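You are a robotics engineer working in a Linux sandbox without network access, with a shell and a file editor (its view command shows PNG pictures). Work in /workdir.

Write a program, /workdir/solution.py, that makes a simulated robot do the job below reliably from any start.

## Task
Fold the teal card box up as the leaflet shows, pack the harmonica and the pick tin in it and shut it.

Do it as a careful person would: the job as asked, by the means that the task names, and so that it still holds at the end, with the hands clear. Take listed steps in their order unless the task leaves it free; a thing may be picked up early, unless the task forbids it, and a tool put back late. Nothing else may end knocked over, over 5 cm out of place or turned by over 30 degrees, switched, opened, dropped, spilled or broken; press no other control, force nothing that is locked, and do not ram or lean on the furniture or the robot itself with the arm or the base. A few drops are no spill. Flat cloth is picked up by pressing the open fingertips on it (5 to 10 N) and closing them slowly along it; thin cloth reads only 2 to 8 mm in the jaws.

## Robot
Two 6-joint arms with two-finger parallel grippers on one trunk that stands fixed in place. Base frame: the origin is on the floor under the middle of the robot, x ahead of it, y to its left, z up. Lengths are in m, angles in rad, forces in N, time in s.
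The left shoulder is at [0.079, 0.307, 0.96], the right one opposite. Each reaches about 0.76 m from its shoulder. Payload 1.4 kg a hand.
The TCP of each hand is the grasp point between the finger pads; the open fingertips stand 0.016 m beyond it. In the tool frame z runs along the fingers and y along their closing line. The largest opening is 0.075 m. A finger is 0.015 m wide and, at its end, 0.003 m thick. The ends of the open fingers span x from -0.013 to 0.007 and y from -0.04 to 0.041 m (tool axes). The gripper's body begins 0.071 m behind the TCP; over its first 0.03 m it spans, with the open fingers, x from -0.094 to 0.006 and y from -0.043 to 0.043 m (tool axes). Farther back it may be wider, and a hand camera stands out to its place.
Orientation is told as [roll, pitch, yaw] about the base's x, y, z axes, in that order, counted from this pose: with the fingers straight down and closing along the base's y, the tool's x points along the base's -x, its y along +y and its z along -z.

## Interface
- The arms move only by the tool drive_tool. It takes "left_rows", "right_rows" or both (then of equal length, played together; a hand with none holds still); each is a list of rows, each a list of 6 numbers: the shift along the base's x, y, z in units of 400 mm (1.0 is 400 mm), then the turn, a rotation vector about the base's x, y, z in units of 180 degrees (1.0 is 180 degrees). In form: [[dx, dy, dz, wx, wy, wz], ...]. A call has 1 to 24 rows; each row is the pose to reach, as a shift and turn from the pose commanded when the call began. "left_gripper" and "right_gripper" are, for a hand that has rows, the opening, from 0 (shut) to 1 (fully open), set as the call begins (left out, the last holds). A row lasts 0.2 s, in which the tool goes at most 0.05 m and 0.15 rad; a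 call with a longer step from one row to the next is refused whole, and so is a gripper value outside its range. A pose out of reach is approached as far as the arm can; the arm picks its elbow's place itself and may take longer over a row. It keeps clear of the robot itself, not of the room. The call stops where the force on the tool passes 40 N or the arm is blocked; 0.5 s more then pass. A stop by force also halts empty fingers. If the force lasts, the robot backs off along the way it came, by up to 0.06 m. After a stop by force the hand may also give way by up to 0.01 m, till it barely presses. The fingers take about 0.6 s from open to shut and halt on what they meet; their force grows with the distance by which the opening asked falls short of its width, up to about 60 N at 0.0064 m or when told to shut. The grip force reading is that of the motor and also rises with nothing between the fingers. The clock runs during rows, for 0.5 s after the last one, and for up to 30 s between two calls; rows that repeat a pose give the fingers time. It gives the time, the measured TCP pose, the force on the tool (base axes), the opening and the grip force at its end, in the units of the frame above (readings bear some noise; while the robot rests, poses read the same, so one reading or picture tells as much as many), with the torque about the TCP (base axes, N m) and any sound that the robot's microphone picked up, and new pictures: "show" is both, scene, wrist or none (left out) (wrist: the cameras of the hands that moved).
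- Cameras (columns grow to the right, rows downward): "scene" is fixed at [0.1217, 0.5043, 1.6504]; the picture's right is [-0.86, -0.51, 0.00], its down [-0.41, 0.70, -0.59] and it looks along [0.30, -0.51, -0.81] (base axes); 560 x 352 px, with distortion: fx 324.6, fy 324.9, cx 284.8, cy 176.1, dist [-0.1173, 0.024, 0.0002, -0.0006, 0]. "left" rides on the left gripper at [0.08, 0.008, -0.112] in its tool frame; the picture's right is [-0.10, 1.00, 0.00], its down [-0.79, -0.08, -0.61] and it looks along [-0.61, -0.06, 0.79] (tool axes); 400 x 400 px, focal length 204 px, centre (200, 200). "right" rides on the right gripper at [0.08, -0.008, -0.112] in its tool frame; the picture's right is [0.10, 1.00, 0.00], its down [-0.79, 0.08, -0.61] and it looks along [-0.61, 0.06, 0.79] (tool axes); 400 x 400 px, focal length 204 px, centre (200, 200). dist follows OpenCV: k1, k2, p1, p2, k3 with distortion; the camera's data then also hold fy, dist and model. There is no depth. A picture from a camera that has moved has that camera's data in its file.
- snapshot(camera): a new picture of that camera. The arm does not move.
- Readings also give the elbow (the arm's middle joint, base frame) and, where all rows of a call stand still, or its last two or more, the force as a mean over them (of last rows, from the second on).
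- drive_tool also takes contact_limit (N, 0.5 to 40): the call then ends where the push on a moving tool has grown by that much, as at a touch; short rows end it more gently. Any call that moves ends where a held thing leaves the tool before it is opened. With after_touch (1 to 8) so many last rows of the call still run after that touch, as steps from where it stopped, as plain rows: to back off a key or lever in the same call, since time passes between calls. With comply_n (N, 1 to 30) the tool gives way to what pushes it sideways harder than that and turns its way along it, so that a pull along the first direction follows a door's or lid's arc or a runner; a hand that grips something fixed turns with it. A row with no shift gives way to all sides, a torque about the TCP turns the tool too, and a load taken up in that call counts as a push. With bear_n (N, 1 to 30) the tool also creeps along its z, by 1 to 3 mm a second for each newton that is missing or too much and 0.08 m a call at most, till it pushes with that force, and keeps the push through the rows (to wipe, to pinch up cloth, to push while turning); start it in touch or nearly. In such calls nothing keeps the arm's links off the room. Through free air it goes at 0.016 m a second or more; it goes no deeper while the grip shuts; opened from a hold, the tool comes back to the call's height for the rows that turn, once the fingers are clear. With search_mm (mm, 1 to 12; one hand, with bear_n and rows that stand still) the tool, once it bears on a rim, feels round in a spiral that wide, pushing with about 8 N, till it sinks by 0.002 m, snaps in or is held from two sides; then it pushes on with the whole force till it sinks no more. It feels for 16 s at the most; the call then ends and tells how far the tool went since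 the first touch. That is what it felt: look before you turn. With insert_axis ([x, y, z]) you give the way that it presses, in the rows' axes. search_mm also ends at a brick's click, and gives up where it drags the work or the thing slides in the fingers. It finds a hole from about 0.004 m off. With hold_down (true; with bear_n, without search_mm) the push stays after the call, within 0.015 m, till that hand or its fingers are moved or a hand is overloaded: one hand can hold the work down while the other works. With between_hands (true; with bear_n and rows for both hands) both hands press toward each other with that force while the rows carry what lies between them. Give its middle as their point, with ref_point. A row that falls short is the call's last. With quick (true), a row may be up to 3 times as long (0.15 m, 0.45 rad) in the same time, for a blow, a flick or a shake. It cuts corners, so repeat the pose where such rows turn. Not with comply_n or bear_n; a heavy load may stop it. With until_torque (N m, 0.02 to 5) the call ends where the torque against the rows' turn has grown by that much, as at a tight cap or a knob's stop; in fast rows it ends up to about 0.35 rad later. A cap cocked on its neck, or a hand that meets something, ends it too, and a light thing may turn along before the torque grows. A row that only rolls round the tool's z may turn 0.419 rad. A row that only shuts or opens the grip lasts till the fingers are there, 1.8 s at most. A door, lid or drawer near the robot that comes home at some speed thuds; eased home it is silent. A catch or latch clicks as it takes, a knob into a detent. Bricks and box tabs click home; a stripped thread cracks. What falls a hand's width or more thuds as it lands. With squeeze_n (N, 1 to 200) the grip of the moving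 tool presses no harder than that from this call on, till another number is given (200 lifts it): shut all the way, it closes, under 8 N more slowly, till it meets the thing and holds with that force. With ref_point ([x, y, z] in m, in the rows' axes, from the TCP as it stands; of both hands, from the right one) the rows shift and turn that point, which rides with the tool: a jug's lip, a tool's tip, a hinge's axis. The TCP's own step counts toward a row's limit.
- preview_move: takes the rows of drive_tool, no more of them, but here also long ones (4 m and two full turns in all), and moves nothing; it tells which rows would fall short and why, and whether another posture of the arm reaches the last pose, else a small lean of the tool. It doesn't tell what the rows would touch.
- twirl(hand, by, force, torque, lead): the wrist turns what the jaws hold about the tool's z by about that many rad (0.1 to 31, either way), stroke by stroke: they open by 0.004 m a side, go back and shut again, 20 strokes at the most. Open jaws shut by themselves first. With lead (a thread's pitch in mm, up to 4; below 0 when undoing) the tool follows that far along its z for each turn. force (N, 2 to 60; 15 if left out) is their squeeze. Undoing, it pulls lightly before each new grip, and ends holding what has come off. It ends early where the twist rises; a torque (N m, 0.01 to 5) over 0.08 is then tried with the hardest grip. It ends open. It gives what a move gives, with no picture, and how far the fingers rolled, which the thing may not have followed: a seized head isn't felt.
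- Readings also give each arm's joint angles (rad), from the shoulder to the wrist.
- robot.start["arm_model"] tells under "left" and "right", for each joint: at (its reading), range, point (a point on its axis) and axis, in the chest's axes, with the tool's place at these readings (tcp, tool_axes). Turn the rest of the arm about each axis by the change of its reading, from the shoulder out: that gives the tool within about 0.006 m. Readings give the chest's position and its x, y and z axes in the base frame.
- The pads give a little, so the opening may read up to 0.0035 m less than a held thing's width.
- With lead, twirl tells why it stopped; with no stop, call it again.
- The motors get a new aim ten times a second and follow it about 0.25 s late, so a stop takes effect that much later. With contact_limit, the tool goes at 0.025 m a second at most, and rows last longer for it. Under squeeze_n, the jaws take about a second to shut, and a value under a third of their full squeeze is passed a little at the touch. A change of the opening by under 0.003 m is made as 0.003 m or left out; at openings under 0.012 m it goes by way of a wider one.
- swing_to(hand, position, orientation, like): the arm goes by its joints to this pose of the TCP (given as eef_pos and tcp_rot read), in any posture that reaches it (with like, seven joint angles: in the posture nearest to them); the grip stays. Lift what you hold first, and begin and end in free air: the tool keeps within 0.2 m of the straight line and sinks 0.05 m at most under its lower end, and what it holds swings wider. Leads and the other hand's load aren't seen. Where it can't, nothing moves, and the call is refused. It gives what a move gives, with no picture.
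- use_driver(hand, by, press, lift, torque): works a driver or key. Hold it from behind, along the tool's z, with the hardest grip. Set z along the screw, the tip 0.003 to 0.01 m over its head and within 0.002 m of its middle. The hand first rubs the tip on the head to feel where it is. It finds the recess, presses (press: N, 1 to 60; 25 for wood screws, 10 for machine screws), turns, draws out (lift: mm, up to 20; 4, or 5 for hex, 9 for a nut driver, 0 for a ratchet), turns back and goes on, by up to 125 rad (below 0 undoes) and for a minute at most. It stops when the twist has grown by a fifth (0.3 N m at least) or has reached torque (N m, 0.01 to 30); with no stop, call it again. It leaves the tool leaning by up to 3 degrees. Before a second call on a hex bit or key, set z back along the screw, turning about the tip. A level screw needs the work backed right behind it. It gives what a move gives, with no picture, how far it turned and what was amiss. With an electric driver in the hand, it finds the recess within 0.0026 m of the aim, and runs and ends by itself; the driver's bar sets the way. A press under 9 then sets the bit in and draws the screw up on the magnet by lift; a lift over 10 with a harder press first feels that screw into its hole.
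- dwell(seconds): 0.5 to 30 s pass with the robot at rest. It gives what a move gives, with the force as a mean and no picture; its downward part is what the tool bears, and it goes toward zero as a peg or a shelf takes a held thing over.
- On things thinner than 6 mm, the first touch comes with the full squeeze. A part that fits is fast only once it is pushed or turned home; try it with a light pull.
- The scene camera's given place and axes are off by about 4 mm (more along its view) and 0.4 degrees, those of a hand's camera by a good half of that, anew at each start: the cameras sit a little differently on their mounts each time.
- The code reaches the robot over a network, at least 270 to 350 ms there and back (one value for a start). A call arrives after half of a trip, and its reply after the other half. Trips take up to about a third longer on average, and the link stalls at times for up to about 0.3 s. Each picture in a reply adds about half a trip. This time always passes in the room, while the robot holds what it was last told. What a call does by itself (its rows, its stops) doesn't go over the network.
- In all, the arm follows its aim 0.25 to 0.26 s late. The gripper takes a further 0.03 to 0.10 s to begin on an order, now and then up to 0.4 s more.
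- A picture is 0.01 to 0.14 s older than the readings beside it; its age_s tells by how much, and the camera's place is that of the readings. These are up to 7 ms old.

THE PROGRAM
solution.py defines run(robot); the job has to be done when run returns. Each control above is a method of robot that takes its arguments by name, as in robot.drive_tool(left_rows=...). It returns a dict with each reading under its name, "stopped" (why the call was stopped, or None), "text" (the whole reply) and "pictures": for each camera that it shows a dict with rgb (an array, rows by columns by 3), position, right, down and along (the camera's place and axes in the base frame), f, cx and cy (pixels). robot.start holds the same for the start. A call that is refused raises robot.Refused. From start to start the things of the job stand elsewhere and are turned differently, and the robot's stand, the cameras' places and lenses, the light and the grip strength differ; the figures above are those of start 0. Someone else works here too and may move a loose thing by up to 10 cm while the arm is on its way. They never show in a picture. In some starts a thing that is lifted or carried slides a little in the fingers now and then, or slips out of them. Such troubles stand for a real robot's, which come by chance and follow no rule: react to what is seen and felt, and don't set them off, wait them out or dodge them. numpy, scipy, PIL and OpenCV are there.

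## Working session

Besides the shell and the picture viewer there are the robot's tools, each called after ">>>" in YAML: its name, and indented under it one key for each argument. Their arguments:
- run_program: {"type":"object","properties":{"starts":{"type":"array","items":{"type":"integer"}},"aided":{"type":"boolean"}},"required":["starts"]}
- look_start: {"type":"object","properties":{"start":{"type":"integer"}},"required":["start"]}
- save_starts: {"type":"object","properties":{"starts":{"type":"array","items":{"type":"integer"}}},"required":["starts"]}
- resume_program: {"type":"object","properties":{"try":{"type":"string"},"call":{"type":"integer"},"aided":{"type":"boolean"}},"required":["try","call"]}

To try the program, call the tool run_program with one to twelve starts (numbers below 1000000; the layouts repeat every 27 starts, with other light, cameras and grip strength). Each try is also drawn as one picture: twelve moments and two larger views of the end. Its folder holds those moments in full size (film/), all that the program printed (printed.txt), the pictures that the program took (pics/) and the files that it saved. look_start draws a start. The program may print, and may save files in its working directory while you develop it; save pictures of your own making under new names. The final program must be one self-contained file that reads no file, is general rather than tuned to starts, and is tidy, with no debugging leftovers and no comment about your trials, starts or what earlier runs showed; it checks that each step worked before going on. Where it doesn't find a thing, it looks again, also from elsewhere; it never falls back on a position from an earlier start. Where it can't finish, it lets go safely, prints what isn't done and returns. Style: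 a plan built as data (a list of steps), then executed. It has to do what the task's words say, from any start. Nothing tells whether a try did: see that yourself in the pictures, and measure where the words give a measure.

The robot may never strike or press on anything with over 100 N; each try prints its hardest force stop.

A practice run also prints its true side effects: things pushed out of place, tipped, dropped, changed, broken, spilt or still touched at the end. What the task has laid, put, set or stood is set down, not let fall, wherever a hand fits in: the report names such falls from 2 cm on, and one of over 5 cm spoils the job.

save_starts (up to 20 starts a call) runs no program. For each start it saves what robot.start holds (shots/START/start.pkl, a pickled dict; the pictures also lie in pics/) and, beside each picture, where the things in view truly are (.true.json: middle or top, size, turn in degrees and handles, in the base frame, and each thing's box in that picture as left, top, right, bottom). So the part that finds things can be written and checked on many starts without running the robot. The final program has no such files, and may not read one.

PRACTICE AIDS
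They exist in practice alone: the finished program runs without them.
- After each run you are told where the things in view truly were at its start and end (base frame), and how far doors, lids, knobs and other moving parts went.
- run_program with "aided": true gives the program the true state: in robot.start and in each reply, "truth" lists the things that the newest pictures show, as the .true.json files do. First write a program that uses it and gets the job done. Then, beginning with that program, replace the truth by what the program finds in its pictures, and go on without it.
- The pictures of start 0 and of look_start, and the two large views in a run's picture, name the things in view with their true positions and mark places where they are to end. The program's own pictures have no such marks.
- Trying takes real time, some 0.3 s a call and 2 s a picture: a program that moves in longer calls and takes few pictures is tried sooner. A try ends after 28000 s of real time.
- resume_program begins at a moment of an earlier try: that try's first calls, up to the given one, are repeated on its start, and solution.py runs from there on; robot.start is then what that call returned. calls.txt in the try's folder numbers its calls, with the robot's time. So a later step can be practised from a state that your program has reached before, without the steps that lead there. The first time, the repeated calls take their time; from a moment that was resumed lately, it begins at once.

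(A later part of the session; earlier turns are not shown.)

View /workdir/w/m.png

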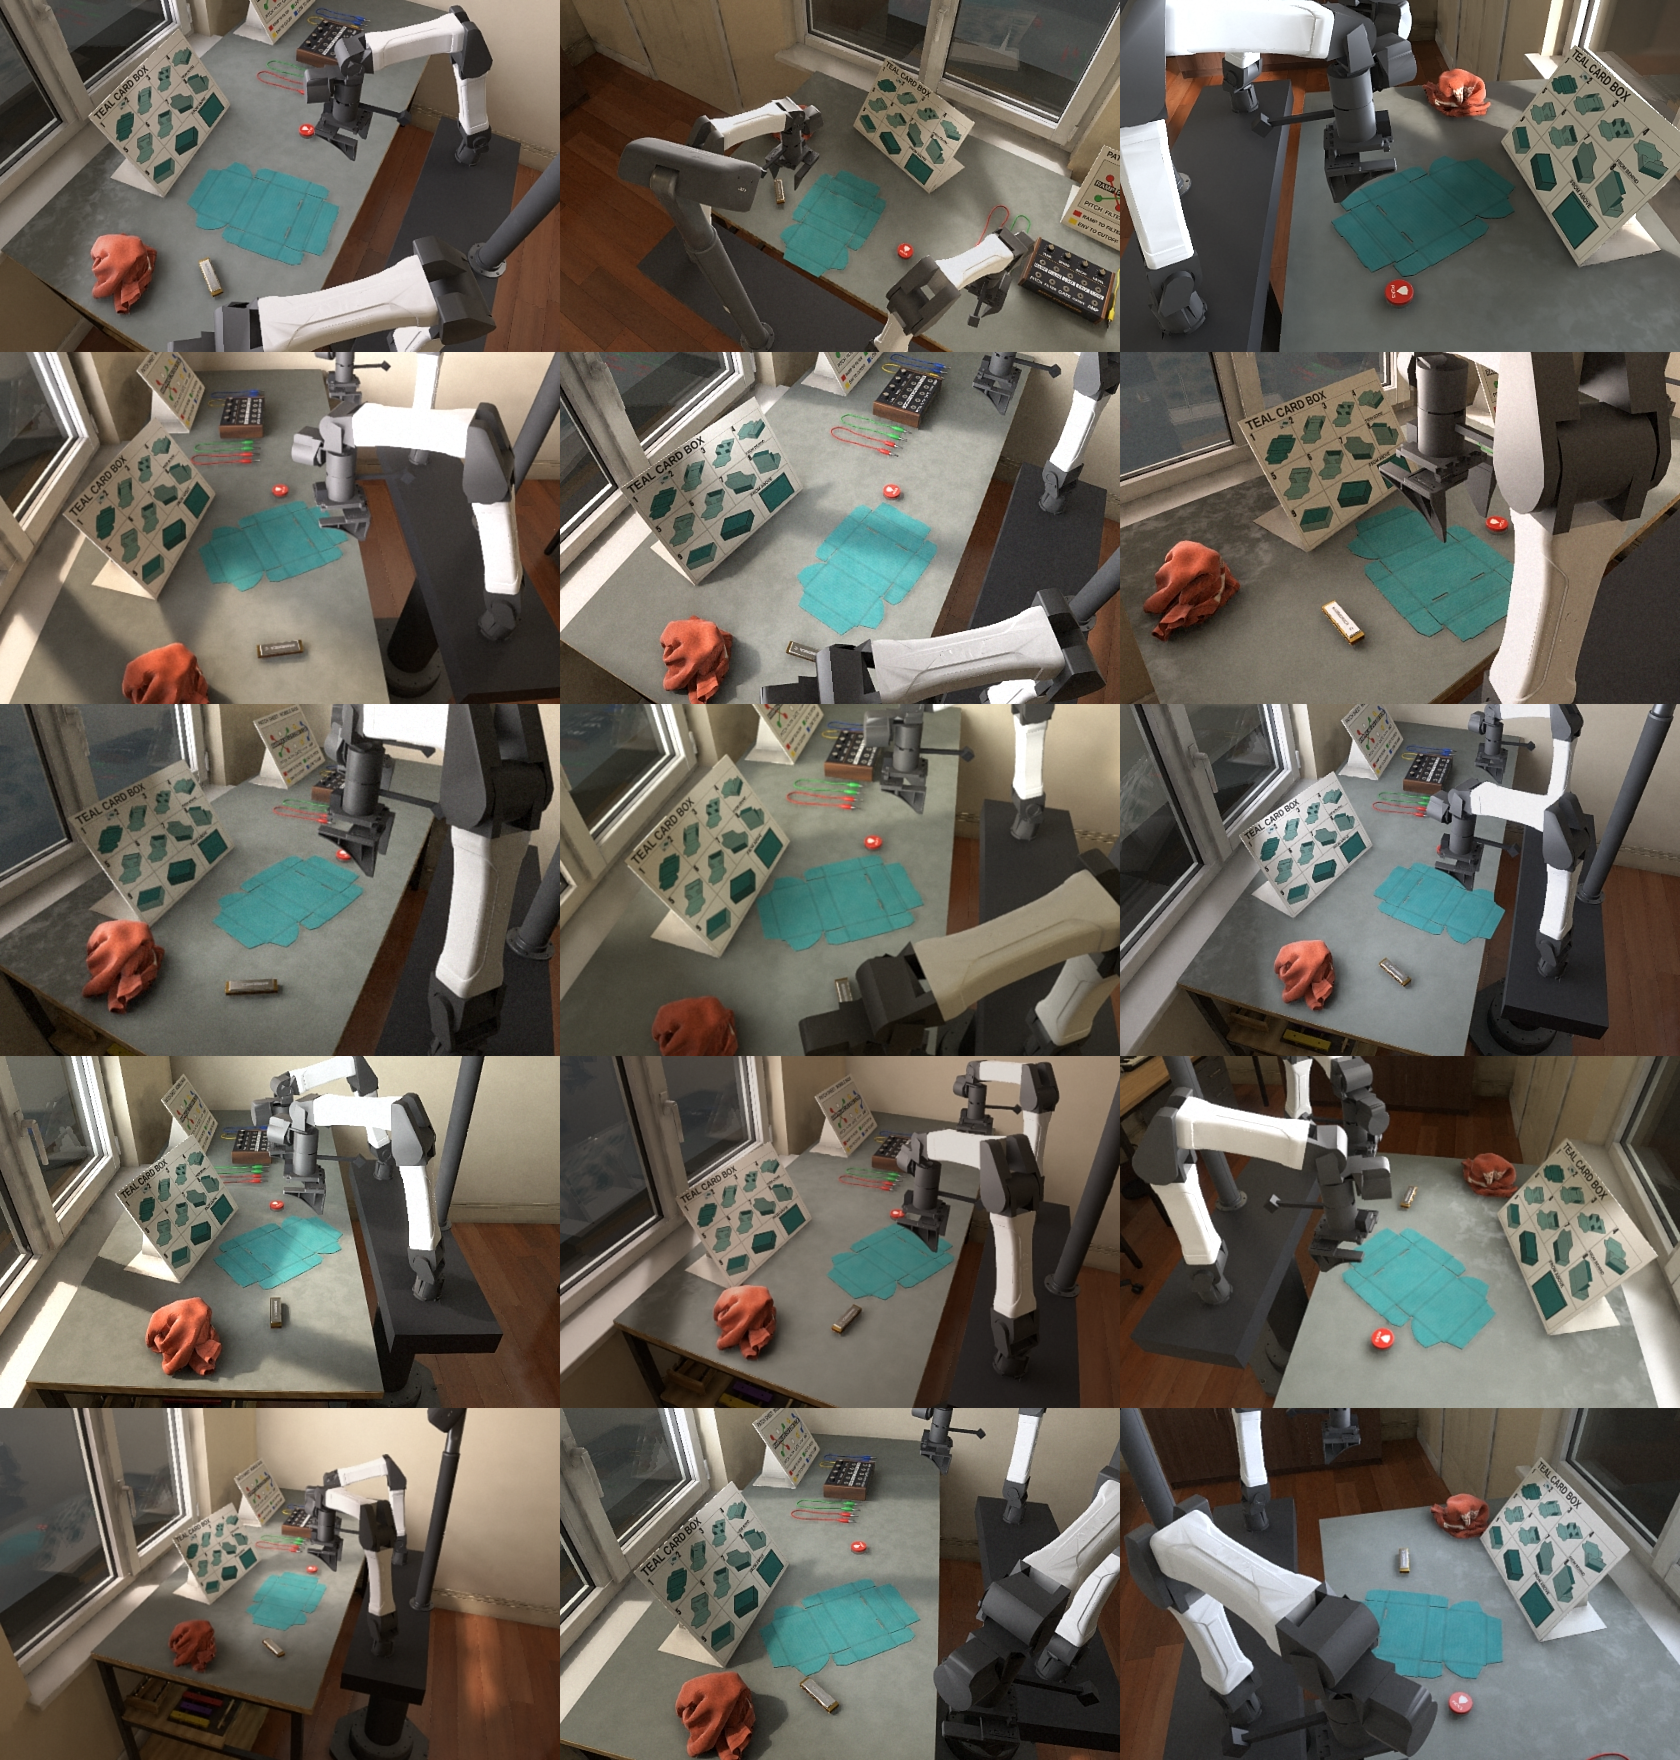

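```bash
cd /workdir; cat > w/lib0.py <<'E'
import numpy as np, cv2, json, pickle, os
from scipy.spatial.transform import Rotation as Rot
np.set_printoptions(precision=4,suppress=True,linewidth=200)
R0=np.diag([-1.,1,-1])
def rpy2R(r): return Rot.from_euler('xyz',r).as_matrix()@R0
def R2rpy(R): return Rot.from_matrix(R@R0).as_euler('xyz')
def unit(v): v=np.array(v,float); return v/np.linalg.norm(v)
def ray(p,uv):
    uv=np.array(uv,float).reshape(-1,1,2)
    K=np.array([[p['f'],0,p['cx']],[0,p.get('fy',p['f']),p['cy']],[0,0,1.]])
    n=cv2.undistortPoints(uv,K,np.array(p.get('dist',np.zeros(5)),float)).reshape(-1,2)
    return n[:,:1]*p['right']+n[:,1:]*p['down']+p['along']
def onz(p,uv,z):
    d=ray(p,uv); return p['position']+d*((z-p['position'][2])/d[:,2:])
E
cat > w/c.py <<'E'
exec(open('w/lib0.py').read())
s=pickle.load(open('shots/0/start.pkl','rb'));p=s['pictures']['scene']
print(onz(p,[(175,185.6),(248,113),(138,163)],.75))
for z in (.9,.95,1): print(onz(p,[(116,113),(209,46)],z))
E
python3 w/c.py
cat w/lib0.py > solution.py; cat >> solution.py <<'E'
def run(robot):
    print(os.getcwd(), os.listdir('.'), os.path.exists('/workdir/w/lib0.py'))
    print([a for a in dir(robot) if not a.startswith('_')])
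    print(robot.start.get('truth'))
    def go(h,p,r):
        try:
            o=robot.swing_to(hand=h,position=list(p),orientation=list(r)); print(o['text'])
            o=robot.snapshot(camera=h); print(o['text'])
        except robot.Refused as e: print('refused',e)
    go('left',[.55,.05,1.0],[0,-.9,0])
    go('left',[.62,.05,.95],[0,-1.1,0])
    go('left',[.66,.05,.98],[0,-1.1,0])
    go('left',[.66,-.05,.98],[0,-1.1,0])
    go('left',[.66,-.13,.98],[0,-1.1,0])
    go('left',[.66,-.13,.92],[0,-1.2,0])
    go('left',[.66,-.05,.92],[0,-1.2,0])
    go('left',[.66,.05,.92],[0,-1.2,0])
    go('left',[.45,-.1,.92],[0,0,0])
E
```

```text
[[ 0.7568  0.1613  0.75  ]
 [ 0.7417 -0.2587  0.75  ]
 [ 0.9434  0.1563  0.75  ]]
[[ 1.043   0.0949  0.9   ]
 [ 1.0149 -0.3893  0.9   ]]
[[ 0.9816  0.1222  0.95  ]
 [ 0.9554 -0.3298  0.95  ]]
[[ 0.9202  0.1495  1.    ]
 [ 0.8958 -0.2702  1.    ]]
```

>>> run_program:
  starts: [0]
  aided: true

```text
start 0: the program ran to its end; ended at 10 s after 14 calls; force stops 0; side effects: none; picture: runs/003_start0/film.png
truly, at the start (base frame, m): teal card box middle [0.449, -0.129, 0.751], turned -131.0 degrees; harmonica middle [0.522, 0.126, 0.76], turned -89.0 degrees; teal card box inside top [0.451, -0.13, 0.753], turned -131.0 degrees; pick tin middle [0.477, -0.379, 0.759], turned -96.0 degrees; teal card box right back ear middle [0.438, -0.264, 0.751], turned to 0.0 degrees (shut 90.0, open 0.0); teal card box right side middle [0.377, -0.212, 0.751], turned to -0.0 degrees (shut 90.0, open 0.0); teal card box right lid wing middle [0.504, -0.307, 0.751], turned to 0.0 degrees (shut 90.0, open 0.0); teal card box right front ear middle [0.315, -0.158, 0.751], turned to -0.0 degrees (shut 90.0, open 0.0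)
truly, at the end (base frame, m): teal card box middle [0.449, -0.129, 0.751], turned -131.0 degrees; harmonica middle [0.522, 0.126, 0.76], turned -89.0 degrees; teal card box inside top [0.451, -0.13, 0.753], turned -131.0 degrees; pick tin middle [0.477, -0.379, 0.759], turned -96.0 degrees; box leaflet middle [0.844, -0.051, 0.883], turned -92.0 degrees; teal card box left side middle [0.521, -0.045, 0.751], turned to -0.0 degrees (shut 90.0, open 0.0); teal card box left back ear middle [0.582, -0.098, 0.751], turned to 0.0 degrees (shut 90.0, open 0.0); teal card box left front ear middle [0.459, 0.008, 0.751], turned to -0.0 degrees (shut 90.0, open 0.0); orange t-shirt middle [0.735, 0.269, 0.784], its own corners (two of the hem, then the upper outer ends) [[0.814, 0.273, 0.751], [0.744, 0.261, 0.751], [0.681, 0.364, 0.751], [0.788, 0.207, 0.751]], the middle of its top edge [0.654, 0.281, 0.76], 17% lying open; teal card box back wall middle [0.51, -0.181, 0.751], turned to -0.0 degrees (shut 90.0, open 0.0); teal card box lid middle [0.567, -0.23, 0.751], turned to -0.0 degrees (shut 90.0, open 0.0); teal card box front wall middle [0.389, -0.076, 0.751], turned to -0.0 degrees (shut 90.0, open 0.0); teal card box lid flap middle [0.62, -0.276, 0.751], turned to 0.0 degrees (shut 90.0, open 0.0); teal card box right back ear middle [0.438, -0.264, 0.751], turned to 0.0 degrees (shut 90.0, open 0.0); teal card box right side middle [0.377, -0.212, 0.751], turned to -0.0 degrees (shut 90.0, open 0.0); teal card box right lid wing middle [0.504, -0.307, 0.751], turned to 0.0 degrees (shut 90.0, open 0.0)
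truly, parts that move: teal card box right back ear turns from 90 (shut) to 0 (open) degrees: 0 at the start, 0 to 0 on the way, 0 at the end; teal card box right side turns from 90 (shut) to 0 (open) degrees: -0 at the start, -0 to -0 on the way, -0 at the end; teal card box right lid wing turns from 90 (shut) to 0 (open) degrees: 0 at the start, 0 to 0 on the way, 0 at the end; teal card box right front ear turns from 90 (shut) to 0 (open) degrees: -0 at the start, -0 to -0 on the way, -0 at the end; teal card box left side turns from 90 (shut) to 0 (open) degrees: -0 at the start, -0 to -0 on the way, -0 at the end; teal card box left front ear turns from 90 (shut) to 0 (open) degrees: -0 at the start, -0 to -0 on the way, -0 at the end; teal card box left back ear turns from 90 (shut) to 0 (open) degrees: 0 at the start, 0 to 0 on the way, 0 at the end; teal card box front wall turns from 90 (shut) to 0 (open) degrees: -0 at the start, -0 to -0 on the way, -0 at the end
 0.0, 1.831, 1.239, 1.569, -0.815]
right_elbow: [0.0849, -0.3259, 1.224]
chest position: [0.0, 0.0001, 0.9601]
chest axes: [[1.0, 0.0, 0.0], [0.0, 1.0, 0.0], [0.0, 0.0, 1.0]]
taken
time: 4.8
left_eef_pos: [0.6592, 0.0497, 0.9831]
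left_tcp_rot: [-0.007, -1.107, 0.012]
left_wrist_force: [-7.8, 3.5, -2.2]
left_torque: [-0.05, -0.07, 0.06]
left_width: 0.075
left_gripper_force: 0.1
left_joint angles: [0.49, 0.84, 0.0, 0.983, 0.267, 2.009, 0.241]
left_elbow: [0.251, 0.1978, 1.1362]
right_eef_pos: [0.2146, -0.5114, 0.9625]
right_tcp_rot: [-0.007, -0.009, -0.003]
right_wrist_force: [0.6, 1.1, -0.5]
right_torque: [-0.01, -0.02, 0.0]
right_width: 0.075
right_gripper_force: 0.0
right_joint angles: [-0.817, 0.061, 0.0, 1.831, 1.239, 1.569, -0.815]
right_elbow: [0.0849, -0.3259, 1.224]
chest position: [0.0, 0.0001, 0.9601]
chest axes: [[1.0, 0.0, 0.0], [0.0, 1.0, 0.0], [0.0, 0.0, 1.0]]
taken
refused it found no way there; nothing moved
refused it found no way there; nothing moved
refused it found no way there; nothing moved
time: 7.3
left_eef_pos: [0.6569, -0.0518, 0.9136]
left_tcp_rot: [0.017, -1.187, -0.023]
left_wrist_force: [-6.8, 5.3, -0.2]
left_torque: [0.04, 0.12, -0.1]
left_width: 0.075
left_gripper_force: 0.1
left_joint angles: [0.653, 1.148, 0.0, 0.733, 0.159, 2.164, 0.271]
left_elbow: [0.267, 0.141, 1.0681]
right_eef_pos: [0.2142, -0.5116, 0.9625]
right_tcp_rot: [-0.007, -0.009, -0.003]
right_wrist_force: [0.1, 0.3, -0.8]
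right_torque: [-0.02, 0.0, 0.0]
right_width: 0.075
right_gripper_force: 0.0
right_joint angles: [-0.819, 0.061, 0.0, 1.831, 1.239, 1.569, -0.815]
right_elbow: [0.0849, -0.3259, 1.224]
chest position: [0.0, 0.0001, 0.9601]
chest axes: [[1.0, 0.0, 0.0], [0.0, 1.0, 0.0], [0.0, 0.0, 1.0]]
taken
time: 9.1
left_eef_pos: [0.6613, 0.0504, 0.9177]
left_tcp_rot: [-0.007, -1.198, 0.016]
left_wrist_force: [5.4, -3.1, 0.3]
left_torque: [0.03, 0.03, 0.02]
left_width: 0.075
left_gripper_force: 0.1
left_joint angles: [0.496, 0.86, 0.0, 1.283, -0.152, 2.037, 0.201]
left_elbow: [0.2539, 0.1951, 1.1321]
right_eef_pos: [0.2146, -0.5113, 0.9625]
right_tcp_rot: [-0.007, -0.009, -0.003]
right_wrist_force: [-0.5, 0.4, -0.4]
right_torque: [-0.06, 0.04, 0.01]
right_width: 0.075
right_gripper_force: 0.2
right_joint angles: [-0.817, 0.061, 0.0, 1.831, 1.239, 1.569, -0.815]
right_elbow: [0.0849, -0.3259, 1.224]
chest position: [0.0, 0.0001, 0.9601]
chest axes: [[1.0, 0.0001, 0.0], [-0.0001, 1.0, 0.0], [0.0, 0.0, 1.0]]
taken
refused it found no way there; nothing moved
```

```bash
cd /workdir; ls -R runs/003_start0; head -c 3000 runs/003_start0/printed.txt; cat runs/003_start0/calls.txt; python3 - <<'E'
import cv2,glob,numpy as np
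fs=sorted(glob.glob('runs/003_start0/pics/*left.png'))[1:]
ims=[cv2.resize(cv2.imread(f)[::-1,::-1],None,fx=2,fy=2,interpolation=cv2.INTER_CUBIC) for f in fs]
while len(ims)%2: ims.append(ims[0]*0)
cv2.imwrite('w/m.png',np.vstack([np.hstack(ims[i:i+2]) for i in range(0,len(ims),2)]))
E
```

```text
runs/003_start0:
calls.txt
film
film.png
pics
printed.txt
solution.py

runs/003_start0/film:
00_0s.png
01_0s.png
02_0s.png
03_5s.png
04_5s.png
05_5s.png
06_5s.png
07_5s.png
08_5s.png
09_10s.png
10_10s.png
11_10s.png

runs/003_start0/pics:
000_left.json
000_left.png
000_right.json
000_right.png
000_scene.json
000_scene.png
002_left.json
002_left.png
004_left.json
004_left.png
006_left.json
006_left.png
012_left.json
012_left.png
014_left.json
014_left.png
/workdir/runs/003_start0 ['.link', 'solution.py', 'printed.txt', 'pics'] True
['Refused', 'start']
[{'name': 'teal card box', 'centre': [0.449, -0.129, 0.751], 'size': [0.173, 0.113, 0.003], 'yaw': -131.0, 'tilt': 0, 'foot_top_z': [0.75, 0.753]}, {'name': 'harmonica', 'centre': [0.522, 0.126, 0.76], 'size': [0.1, 0.027, 0.02], 'yaw': -89.0, 'tilt': 0, 'foot_top_z': [0.75, 0.77]}, {'name': 'teal card box inside', 'top': [0.451, -0.13, 0.753], 'size': [0.146, 0.076], 'yaw': -131.0}, {'name': 'pick tin', 'centre': [0.477, -0.379, 0.759], 'size': [0.05, 0.05, 0.019], 'yaw': -96.0, 'tilt': 0, 'foot_top_z': [0.75, 0.769]}, {'name': 'teal card box right back ear', 'centre': [0.438, -0.264, 0.751], 'handles': [[0.455, -0.274, 0.751]], 'moves': 'turns', 'axis': [-0.65, -0.76, 0.0], 'pivot': [0.417, -0.247, 0.751], 'now': 0.0, 'shut_open': [90.0, 0.0]}, {'name': 'teal card box right side', 'centre': [0.377, -0.212, 0.751], 'moves': 'turns', 'axis': [-0.76, 0.65, 0.0], 'pivot': [0.393, -0.194, 0.751], 'now': -0.0, 'shut_open': [90.0, 0.0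]}, {'name': 'teal card box right lid wing', 'centre': [0.504, -0.307, 0.751], 'handles': [[0.503, -0.325, 0.751]], 'moves': 'turns', 'axis': [-0.76, 0.65, 0.0], 'pivot': [0.513, -0.292, 0.751], 'now': 0.0, 'shut_open': [90.0, 0.0]}, {'name': 'teal card box right front ear', 'centre': [0.315, -0.158, 0.751], 'handles': [[0.301, -0.14, 0.751]], 'moves': 'turns', 'axis': [0.65, 0.76, 0.0], 'pivot': [0.337, -0.178, 0.751], 'now': -0.0, 'shut_open': [90.0, 0.0]}]
time: 1.5
left_eef_pos: [0.5468, 0.0453, 1.0013]
left_tcp_rot: [-0.002, -0.899, -0.01]
left_wrist_force: [-9.1, 5.8, -3.7]
left_torque: [-0.04, -0.1, -0.02]
left_width: 0.075
left_gripper_force: 0.0
left_joint angles: [0.583, 0.532, 0.0, 1.267, 0.529, 2.007, 0.382]
left_elbow: [0.1892, 0.215, 1.1869]
right_eef_pos: [0.2146, -0.5114, 0.9625]
right_tcp_rot: [-0.007, -0.009, -0.001]
right_wrist_force: [0.0, 0.0, 0.0]
right_torque: [0.03, -0.04, 0.0]
right_width: 0.075
right_gripper_force: 0.1
right_joint angles: [-0.817, 0.061, 0.0, 1.831, 1.237, 1.569, -0.815]
right_elbow: [0.0849, -0.3259, 1.224]
chest position: [-0.0001, -0.0, 0.9601]
chest axes: [[1.0, -0.0001, 0.0001], [0.0001, 1.0, 0.0001], [-0.0001, -0.0001, 1.0]]
taken
time: 3.1
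left_eef_pos: [0.6192, 0.0485, 0.9494]
left_tcp_rot: [-0.002, -1.096, 0.002]
left_wrist_force: [-3.4, 2.0, 0.5]
left_torque: [0.01, 0.09, 0.0]
left_width: 0.075
left_gripper_force: 0.1
left_joint angles: [0.527, 0.702, 0.0, 1.346, 0.059, 2.033, 0.26]
left_elbow: [0.2249, 0.204, 1.1621]
right_eef_pos: [0.2146, -0.5114, 0.9625]
right_tcp_rot: [-0.007, -0.009, -0.003]
right_wrist_force: [0.7, 0.2, -0.8]
right_torque: [0.01, -0.01, 0.0]
right_width: 0.075
right_gripper_force: 0.0
right_joint angles: [-0.819, 0.061, 0.0, 1.831, 1.239, 1.569, -0.815]
right_elbow: [0.0849, -0.3259, 1.224]
chest position: [0.0, 0.0001, 0.9601]
chest axes: [[1.0, 0.0, 0.0], [0.0, 1.0, 0.0], [0.0, 0.0, 1.0]]
taken
time: 4.8
left_eef_pos: [0.6592, 0.0497, 0.9831]
left1 1.5 s swing_to
2 1.8 s snapshot
3 3.1 s swing_to
4 3.4 s snapshot
5 4.8 s swing_to
6 5.1 s snapshot
7 7.3 s swing_to
8 7.6 s snapshot
9 9.1 s swing_to
10 9.4 s snapshot
```

View /workdir/w/m.png

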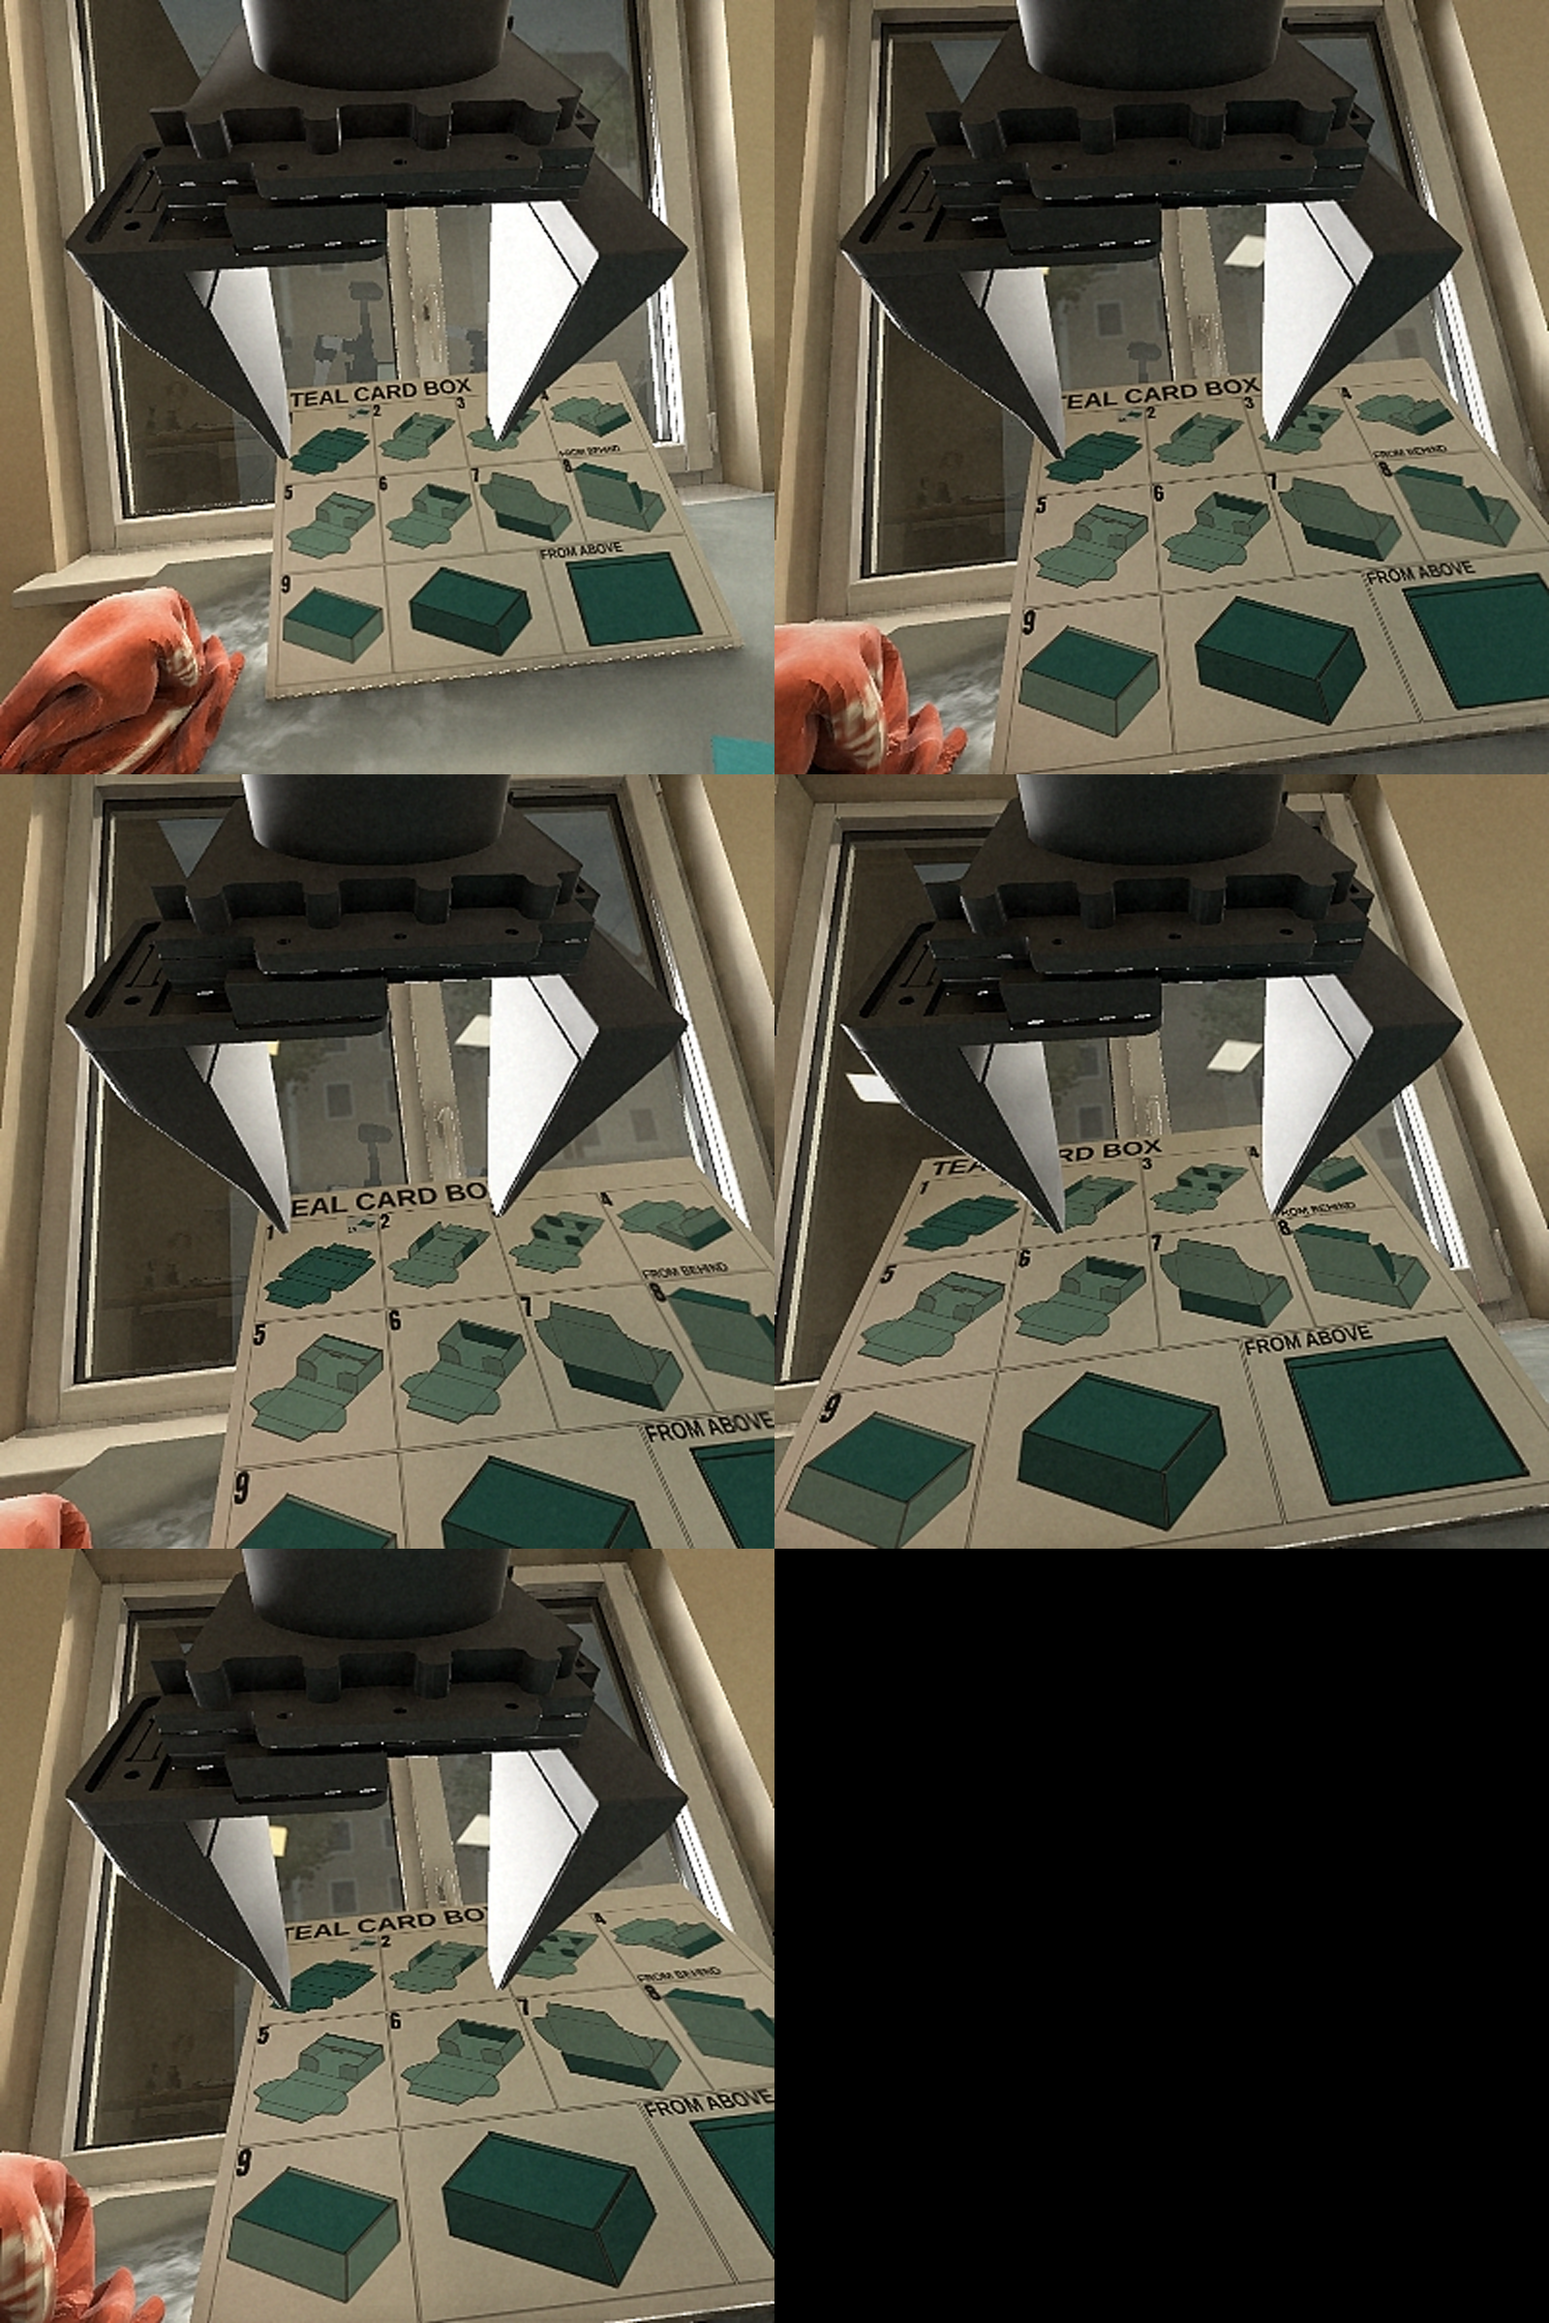

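```bash
cd /workdir; cat > w/lib.py <<'E'
import numpy as np, cv2, json, pickle, os, time
from scipy.spatial.transform import Rotation as Rot
from scipy.optimize import least_squares
np.set_printoptions(precision=4,suppress=True,linewidth=200)
R0=np.diag([-1.,1,-1])
A=np.array
def rpy2R(r): return Rot.from_euler('xyz',r).as_matrix()@R0
def R2rpy(R): return Rot.from_matrix(R@R0).as_euler('xyz')
def rv(v): return Rot.from_rotvec(v).as_matrix()
def lg(R): return Rot.from_matrix(R).as_rotvec()
def Rz(d): return rv([0,0,np.radians(d)])
def Rx(d): return rv([np.radians(d),0,0])
def Ry(d): return rv([0,np.radians(d),0])
def unit(v): v=np.array(v,float); return v/np.linalg.norm(v)
def frame(z,x):
    z=unit(z); y=unit(np.cross(z,x)); return np.c_[np.cross(y,z),y,z]
def ray(p,uv):
    uv=np.array(uv,float).reshape(-1,1,2)
    K=np.array([[p['f'],0,p['cx']],[0,p.get('fy',p['f']),p['cy']],[0,0,1.]])
    n=cv2.undistortPoints(uv,K,np.array(p.get('dist',np.zeros(5)),float)).reshape(-1,2)
    return n[:,:1]*p['right']+n[:,1:]*p['down']+p['along']
def onz(p,uv,z):
    d=ray(p,uv); return p['position']+d*((z-p['position'][2])/d[:,2:])
class Kin:
    def __init__(s,m,chest):
        k=[0,1,3,4,5,6]
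        s.at=A(m['at'])[k]; s.rng=A(m['range'])[k]; s.pt=A(m['point'])[k]+chest; s.ax=A([unit(a) for a in A(m['axis'])[k]])
        s.p=A(m['tcp'])+chest; s.R=Rot.from_matrix(A(m['tool_axes']).T).as_matrix()
    def fk(s,q,jac=False):
        R=np.eye(3); t=np.zeros(3); ax=[]; pt=[]
        for i in range(6):
            ax.append(R@s.ax[i]); pt.append(R@s.pt[i]+t)
            r=rv(s.ax[i]*(q[i]-s.at[i])); t=t+R@(s.pt[i]-r@s.pt[i]); R=R@r
        p=R@s.p+t
        if jac:
            ax=A(ax); return p,R@s.R,np.r_[np.cross(ax,p-A(pt)).T,ax.T]
        return p,R@s.R
    def ik(s,p,R,q):
        q=A(q,float)
        for _ in range(60):
            pp,RR,J=s.fk(q,True); e=np.r_[p-pp,lg(R@RR.T)*.2]; J=J*A([1,1,1,.2,.2,.2])[:,None]
            if np.linalg.norm(e)<1e-5: break
            d=np.linalg.solve(J.T@J+1e-4*np.eye(6),J.T@e); d*=min(1,.4/abs(d).max())
            q=np.clip(q+d,s.rng[:,0],s.rng[:,1])
        return q,np.linalg.norm(e)
class Bot:
    def __init__(s,robot,cmd=None):
        s.r=robot; s.o=robot.start; s.log=[]
        s.cmd=cmd or {h:s.pose(h) for h in('left','right')}
        s.f=open('log.txt','w'); s.n=0
    def say(s,*a): print(*a,file=s.f,flush=True)
    def pose(s,h): return A(s.o[h+'_eef_pos']),rpy2R(s.o[h+'_tcp_rot'])
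    def take(s,o,what=''):
        s.o=o; s.n+=1
        s.log.append((what,o,dict(s.cmd)))
        extra=[l for l in o['text'].split('\n') if not l.startswith(('left_','right_','chest','time:'))]
        s.say(f"#{s.n} t={o['time']} {what} stop={o['stopped']} {extra}")
        for h in('left','right'):
            if h in what:
                p,R=s.pose(h)
                s.say('   ',h,p,'err',np.round((p-s.cmd[h][0])*1e3,1),np.round(np.degrees(lg(R@s.cmd[h][1].T)),1),'F',o[h+'_wrist_force'],'w',o[h+'_width'],o[h+'_gripper_force'])
        return o
    def save(s): pickle.dump(s.log,open('log.pkl','wb'))
    def swing(s,h,p,R,**k):
        try: o=s.r.swing_to(hand=h,position=[float(x) for x in p],orientation=[float(x) for x in R2rpy(R)],**k)
        except s.r.Refused as e: s.say('refused',h,p,e); return None
        s.cmd[h]=(A(p,float),R); return s.take(o,'swing '+h)
    def snap(s,c): return s.take(s.r.snapshot(camera=c),'snap_'+c[0])
    def rows(s,paths,grip={},**k):
        n=max(len(v) for v in paths.values())
        for i in range(0,n,24):
            kw=dict(k)
            if i+24<n: kw.pop('show',None)
            for h,v in paths.items():
                v=(list(v)+[v[-1]]*n)[:n][i:i+24]; p0,Q=s.cmd[h]
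                kw[h+'_rows']=[[float(x) for x in np.r_[(p-p0)/.4,lg(R@Q.T)/np.pi]] for p,R in v]
                if h in grip: kw[h+'_gripper']=float(grip[h])
                s.cmd[h]=v[-1]
            o=s.take(s.r.drive_tool(**kw),'drive '+' '.join(paths))
            if o['stopped']: 
                for h in paths: s.cmd[h]=s.pose(h)
                break
        return o
    def line(s,a,b,step=.03,rstep=.12):
        w=lg(b[1]@a[1].T); n=int(max(1,np.ceil(np.linalg.norm(b[0]-a[0])/step),np.ceil(np.linalg.norm(w)/rstep)))
        return [(a[0]+(b[0]-a[0])*i/n,rv(w*i/n)@a[1]) for i in range(1,n+1)]
    def go(s,h,p=None,R=None,d=None,step=.03,g=None,hold=0,**k):
        a=s.cmd[h]; p=a[0] if p is None else A(p,float); R=a[1] if R is None else R
        if d is not None: p=p+A(d)
        v=s.line(a,(p,R),step); v+=[v[-1]]*hold
        return s.rows({h:v},{} if g is None else {h:g},**k)
E
cat w/lib.py > solution.py; cat >> solution.py <<'E'
def run(robot):
    b=Bot(robot)
    b.swing('left',[.4,.06,.97],R0)
    Rr=frame([.5,.87,0],[0,0,1])
    b.swing('right',[.37,-.06,.96],Rr) or b.swing('right',[.37,-.06,.96],frame([.5,.87,0],[0,0,-1]))
    b.snap('right')
    b.go('left',g=0,hold=4); b.snap('right')
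    b.go('left',p=[.42,.06,.97],R=Rz(-30)@R0); b.snap('right')
    b.go('left',p=[.42,.06,.97],R=Rz(60)@R0); b.snap('right')
    b.go('left',g=1,hold=4); b.snap('right')
    b.swing('right',[.3,-.3,.96],R0)
    b.go('left',p=[.42,.06,.87],R=R0,g=0,show='both')
    for d in [(.002,0,0)]*5+[(-.002,0,0)]*5+[(0,.002,0)]*5+[(0,0,-.002)]*5+[(0,0,.002)]*5:
        b.go('left',d=d)
    b.go('left',p=[.42,.06,.79])
    b.go('left',d=[0,0,-.05],step=.005,contact_limit=5,show='wrist')
    b.go('left',hold=1)
    for i in range(6): b.go('left',d=[0,0,-.003])
    b.snap('left')
    b.go('left',d=[0,0,.1])
    b.save()
E
```

```text
(no output)
```

>>> run_program:
  starts: [17]
  aided: true

```text
start 17: the program crashed; ended at 3 s after 4 calls; force stops 0; side effects: none; picture: runs/004_start17/film.png
truly, at the start (base frame, m): teal card box middle [0.425, 0.057, 0.751], turned -95.0 degrees; harmonica middle [0.44, 0.288, 0.76], turned 178.0 degrees; teal card box inside top [0.427, 0.056, 0.753], turned -95.0 degrees; pick tin middle [0.453, -0.138, 0.759], turned -65.0 degrees; teal card box left front ear middle [0.353, 0.173, 0.751], turned to -0.0 degrees (shut 90.0, open 0.0); teal card box inner wall middle [0.292, 0.068, 0.751], turned to -0.0 degrees (shut 90.0, open 0.0); teal card box wall top middle [0.318, 0.066, 0.751], turned to -0.0 degrees (shut 90.0, open 0.0); teal card box front wall middle [0.345, 0.064, 0.751], turned to -0.0 degrees (shut 90.0, open 0.0); teal card box left side middle [0.435, 0.166, 0.751], turned to -0.0 degrees (shut 90.0, open 0.0); green plug middle [0.562, -0.424, 0.757], turned 90.0 degrees; teal card box right front ear middle [0.334, -0.046, 0.751], turned to -0.0 degrees (shut 90.0, open 0.0); green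 plug middle [0.562, -0.466, 0.757], turned 90.0 degrees; red plug middle [0.562, -0.383, 0.757], turned 90.0 degrees; teal card box left back ear middle [0.514, 0.159, 0.751], turned to 0.0 degrees (shut 90.0, open 0.0); red plug middle [0.562, -0.341, 0.757], turned 90.0 degrees; teal card box back wall middle [0.505, 0.05, 0.751], turned to -0.0 degrees (shut 90.0, open 0.0)
truly, at the end (base frame, m): teal card box middle [0.425, 0.057, 0.751], turned -95.0 degrees; harmonica middle [0.44, 0.288, 0.76], turned 178.0 degrees; teal card box inside top [0.427, 0.056, 0.753], turned -95.0 degrees; pick tin middle [0.453, -0.138, 0.759], turned -65.0 degrees; teal card box right side middle [0.416, -0.053, 0.751], turned to -0.0 degrees (shut 90.0, open 0.0); teal card box right front ear middle [0.334, -0.046, 0.751], turned to -0.0 degrees (shut 90.0, open 0.0); teal card box right back ear middle [0.495, -0.06, 0.751], turned to 0.0 degrees (shut 90.0, open 0.0); teal card box front wall middle [0.345, 0.064, 0.751], turned to -0.0 degrees (shut 90.0, open 0.0); teal card box wall top middle [0.318, 0.066, 0.751], turned to -0.0 degrees (shut 90.0, open 0.0); teal card box inner wall middle [0.292, 0.068, 0.751], turned to -0.0 degrees (shut 90.0, open 0.0); teal card box back wall middle [0.505, 0.05, 0.751], turned to -0.0 degrees (shut 90.0, open 0.0); teal card box left front ear middle [0.353, 0.173, 0.751], turned to -0.0 degrees (shut 90.0, open 0.0); teal card box lid middle [0.58, 0.043, 0.751], turned to -0.0 degrees (shut 90.0, open 0.0); teal card box left side middle [0.435, 0.166, 0.751], turned to -0.0 degrees (shut 90.0, open 0.0); teal card box left back ear middle [0.514, 0.159, 0.751], turned to 0.0 degrees (shut 90.0, open 0.0); teal card box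 lid flap middle [0.65, 0.037, 0.751], turned to 0.0 degrees (shut 90.0, open 0.0)
truly, parts that move: teal card box left front ear turns from 90 (shut) to 0 (open) degrees: -0 at the start, -0 to -0 on the way, -0 at the end; teal card box inner wall turns from 90 (shut) to 0 (open) degrees: -0 at the start, -0 to -0 on the way, -0 at the end; teal card box wall top turns from 90 (shut) to 0 (open) degrees: -0 at the start, -0 to -0 on the way, -0 at the end; teal card box front wall turns from 90 (shut) to 0 (open) degrees: -0 at the start, -0 to -0 on the way, -0 at the end; teal card box left side turns from 90 (shut) to 0 (open) degrees: -0 at the start, -0 to -0 on the way, -0 at the end; teal card box right front ear turns from 90 (shut) to 0 (open) degrees: -0 at the start, -0 to -0 on the way, -0 at the end; teal card box left back ear turns from 90 (shut) to 0 (open) degrees: 0 at the start, 0 to 0 on the way, 0 at the end; teal card box back wall turns from 90 (shut) to 0 (open) degrees: -0 at the start, -0 to -0 on the way, -0 at the end
solution.py:96: UserWarning: Gimbal lock detected. Setting third angle to zero since it is not possible to uniquely determine all angles.
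  b.swing('right',[.37,-.06,.96],Rr) or b.swing('right',[.37,-.06,.96],frame([.5,.87,0],[0,0,-1]))
Traceback (most recent call last):
  File "solution.py", line 97, in run
    b.snap('right')
    ~~~~~~^^^^^^^^^
  File "solution.py", line 68, in snap
    def snap(s,c): return s.take(s.r.snapshot(camera=c),'snap_'+c[0])
                          ~~~~~~^^^^^^^^^^^^^^^^^^^^^^^^^^^^^^^^^^^^^
  File "solution.py", line 57, in take
    s.say(f"#{s.n} t={o['time']} {what} stop={o['stopped']} {extra}")
                      ~^^^^^^^^
KeyError: 'time'
```

```bash
cd /workdir; cat runs/004_start17/log.txt; python3 - <<'E'
s=open('w/lib.py').read()
s=s.replace("""    def snap(s,c): return s.take(s.r.snapshot(camera=c),'snap_'+c[0])
""","""    def snap(s,c):
        o=s.r.snapshot(camera=c); s.n+=1; s.log.append(('snap',{**s.o,**o},dict(s.cmd))); s.say(f'#{s.n} snap',c); return o
""")
open('w/lib.py','w').write(s)
E
cat w/lib.py > solution.py; cat >> solution.py <<'E'
def run(robot):
    b=Bot(robot)
    b.swing('left',[.4,.06,.97],R0)
    for z,x in (([.6,.75,-.2],[0,0,-1]),([.6,.75,-.2],[0,0,1])):
        if b.swing('right',[.35,-.04,1.0],frame(z,x)): break
    b.snap('right')
    b.go('left',g=0,hold=4); b.snap('right')
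    b.go('left',p=[.42,.06,.97],R=Rz(-30)@R0); b.snap('right')
    b.go('left',p=[.42,.06,.97],R=Rz(-120)@R0); b.snap('right')
    b.go('left',g=1,hold=4); b.snap('right')
    b.swing('right',[.3,-.3,.96],R0)
    b.go('left',p=[.42,.06,.87],R=R0,g=0,show='both')
    for d in [(.002,0,0)]*5+[(-.002,0,0)]*5+[(0,.002,0)]*5+[(0,0,-.002)]*5+[(0,0,.002)]*5:
        b.go('left',d=d)
    b.go('left',p=[.42,.06,.79])
    b.go('left',d=[0,0,-.05],step=.005,contact_limit=5,show='wrist')
    b.go('left',hold=1)
    for i in range(6): b.go('left',d=[0,0,-.003])
    b.snap('left')
    b.go('left',d=[0,0,.1])
    b.save()
E
```

```text
refused left [0.4, 0.06, 0.97] it found no way there; nothing moved
refused right [0.37, -0.06, 0.96] it found no way there; nothing moved
#1 t=2.6 swing right stop=None []
    right [ 0.3719 -0.0606  0.9612] err [ 1.9 -0.6  1.2] [-0.1 -0.3 -0.2] F [-0.1, 1.2, 3.3] w 0.075 0.0
```

>>> run_program:
  starts: [17]
  aided: true

```text
start 17: the program ran to its end; ended at 61 s after 49 calls; force stops 0; side effects: none; picture: runs/005_start17/film.png
truly, at the start (base frame, m): teal card box middle [0.425, 0.057, 0.751], turned -95.0 degrees; harmonica middle [0.44, 0.288, 0.76], turned 178.0 degrees; teal card box inside top [0.427, 0.056, 0.753], turned -95.0 degrees; pick tin middle [0.453, -0.138, 0.759], turned -65.0 degrees; teal card box left front ear middle [0.353, 0.173, 0.751], turned to -0.0 degrees (shut 90.0, open 0.0); teal card box inner wall middle [0.292, 0.068, 0.751], turned to -0.0 degrees (shut 90.0, open 0.0); teal card box wall top middle [0.318, 0.066, 0.751], turned to -0.0 degrees (shut 90.0, open 0.0); teal card box front wall middle [0.345, 0.064, 0.751], turned to -0.0 degrees (shut 90.0, open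 0.0); teal card box left side middle [0.435, 0.166, 0.751], turned to -0.0 degrees (shut 90.0, open 0.0); green plug middle [0.562, -0.424, 0.757], turned 90.0 degrees; teal card box right front ear middle [0.334, -0.046, 0.751], turned to -0.0 degrees (shut 90.0, open 0.0); green plug middle [0.562, -0.466, 0.757], turned 90.0 degrees; red plug middle [0.562, -0.383, 0.757], turned 90.0 degrees; teal card box left back ear middle [0.514, 0.159, 0.751], turned to 0.0 degrees (shut 90.0, open 0.0); red plug middle [0.562, -0.341, 0.757], turned 90.0 degrees; teal card box back wall middle [0.505, 0.05, 0.751], turned to -0.0 degrees (shut 90.0, open 0.0)
truly, at the end (base frame, m): teal card box middle [0.425, 0.057, 0.751], turned -95.0 degrees; harmonica middle [0.44, 0.288, 0.76], turned 178.0 degrees; teal card box inside top [0.427, 0.056, 0.753], turned -95.0 degrees; pick tin middle [0.453, -0.138, 0.759], turned -65.0 degrees; teal card box front wall middle [0.345, 0.064, 0.751], turned to -0.0 degrees (shut 90.0, open 0.0); teal card box wall top middle [0.318, 0.066, 0.751], turned to -0.0 degrees (shut 90.0, open 0.0); teal card box left front ear middle [0.353, 0.173, 0.751], turned to -0.0 degrees (shut 90.0, open 0.0); teal card box left side middle [0.435, 0.166, 0.751], turned to -0.0 degrees (shut 90.0, open 0.0); teal card box inner wall middle [0.292, 0.068, 0.751], turned to -0.0 degrees (shut 90.0, open 0.0); teal card box back wall middle [0.505, 0.05, 0.751], turned to -0.0 degrees (shut 90.0, open 0.0); teal card box left back ear middle [0.514, 0.159, 0.751], turned to 0.0 degrees (shut 90.0, open 0.0); teal card box right front ear middle [0.334, -0.046, 0.751], turned to -0.0 degrees (shut 90.0, open 0.0); teal card box right side middle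 [0.416, -0.053, 0.751], turned to -0.0 degrees (shut 90.0, open 0.0); teal card box right back ear middle [0.495, -0.06, 0.751], turned to 0.0 degrees (shut 90.0, open 0.0); teal card box lid middle [0.58, 0.043, 0.751], turned to -0.0 degrees (shut 90.0, open 0.0); teal card box left lid wing middle [0.591, 0.141, 0.751], turned to 0.0 degrees (shut 90.0, open 0.0)
truly, parts that move: teal card box left front ear turns from 90 (shut) to 0 (open) degrees: -0 at the start, -0 to -0 on the way, -0 at the end; teal card box inner wall turns from 90 (shut) to 0 (open) degrees: -0 at the start, -0 to -0 on the way, -0 at the end; teal card box wall top turns from 90 (shut) to 0 (open) degrees: -0 at the start, -0 to -0 on the way, -0 at the end; teal card box front wall turns from 90 (shut) to 0 (open) degrees: -0 at the start, -0 to -0 on the way, -0 at the end; teal card box left side turns from 90 (shut) to 0 (open) degrees: -0 at the start, -0 to -0 on the way, -0 at the end; teal card box right front ear turns from 90 (shut) to 0 (open) degrees: -0 at the start, -0 to -0 on the way, -0 at the end; teal card box left back ear turns from 90 (shut) to 0 (open) degrees: 0 at the start, 0 to 0 on the way, 0 at the end; teal card box back wall turns from 90 (shut) to 0 (open) degrees: -0 at the start, -0 to -0 on the way, -0 at the end
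```

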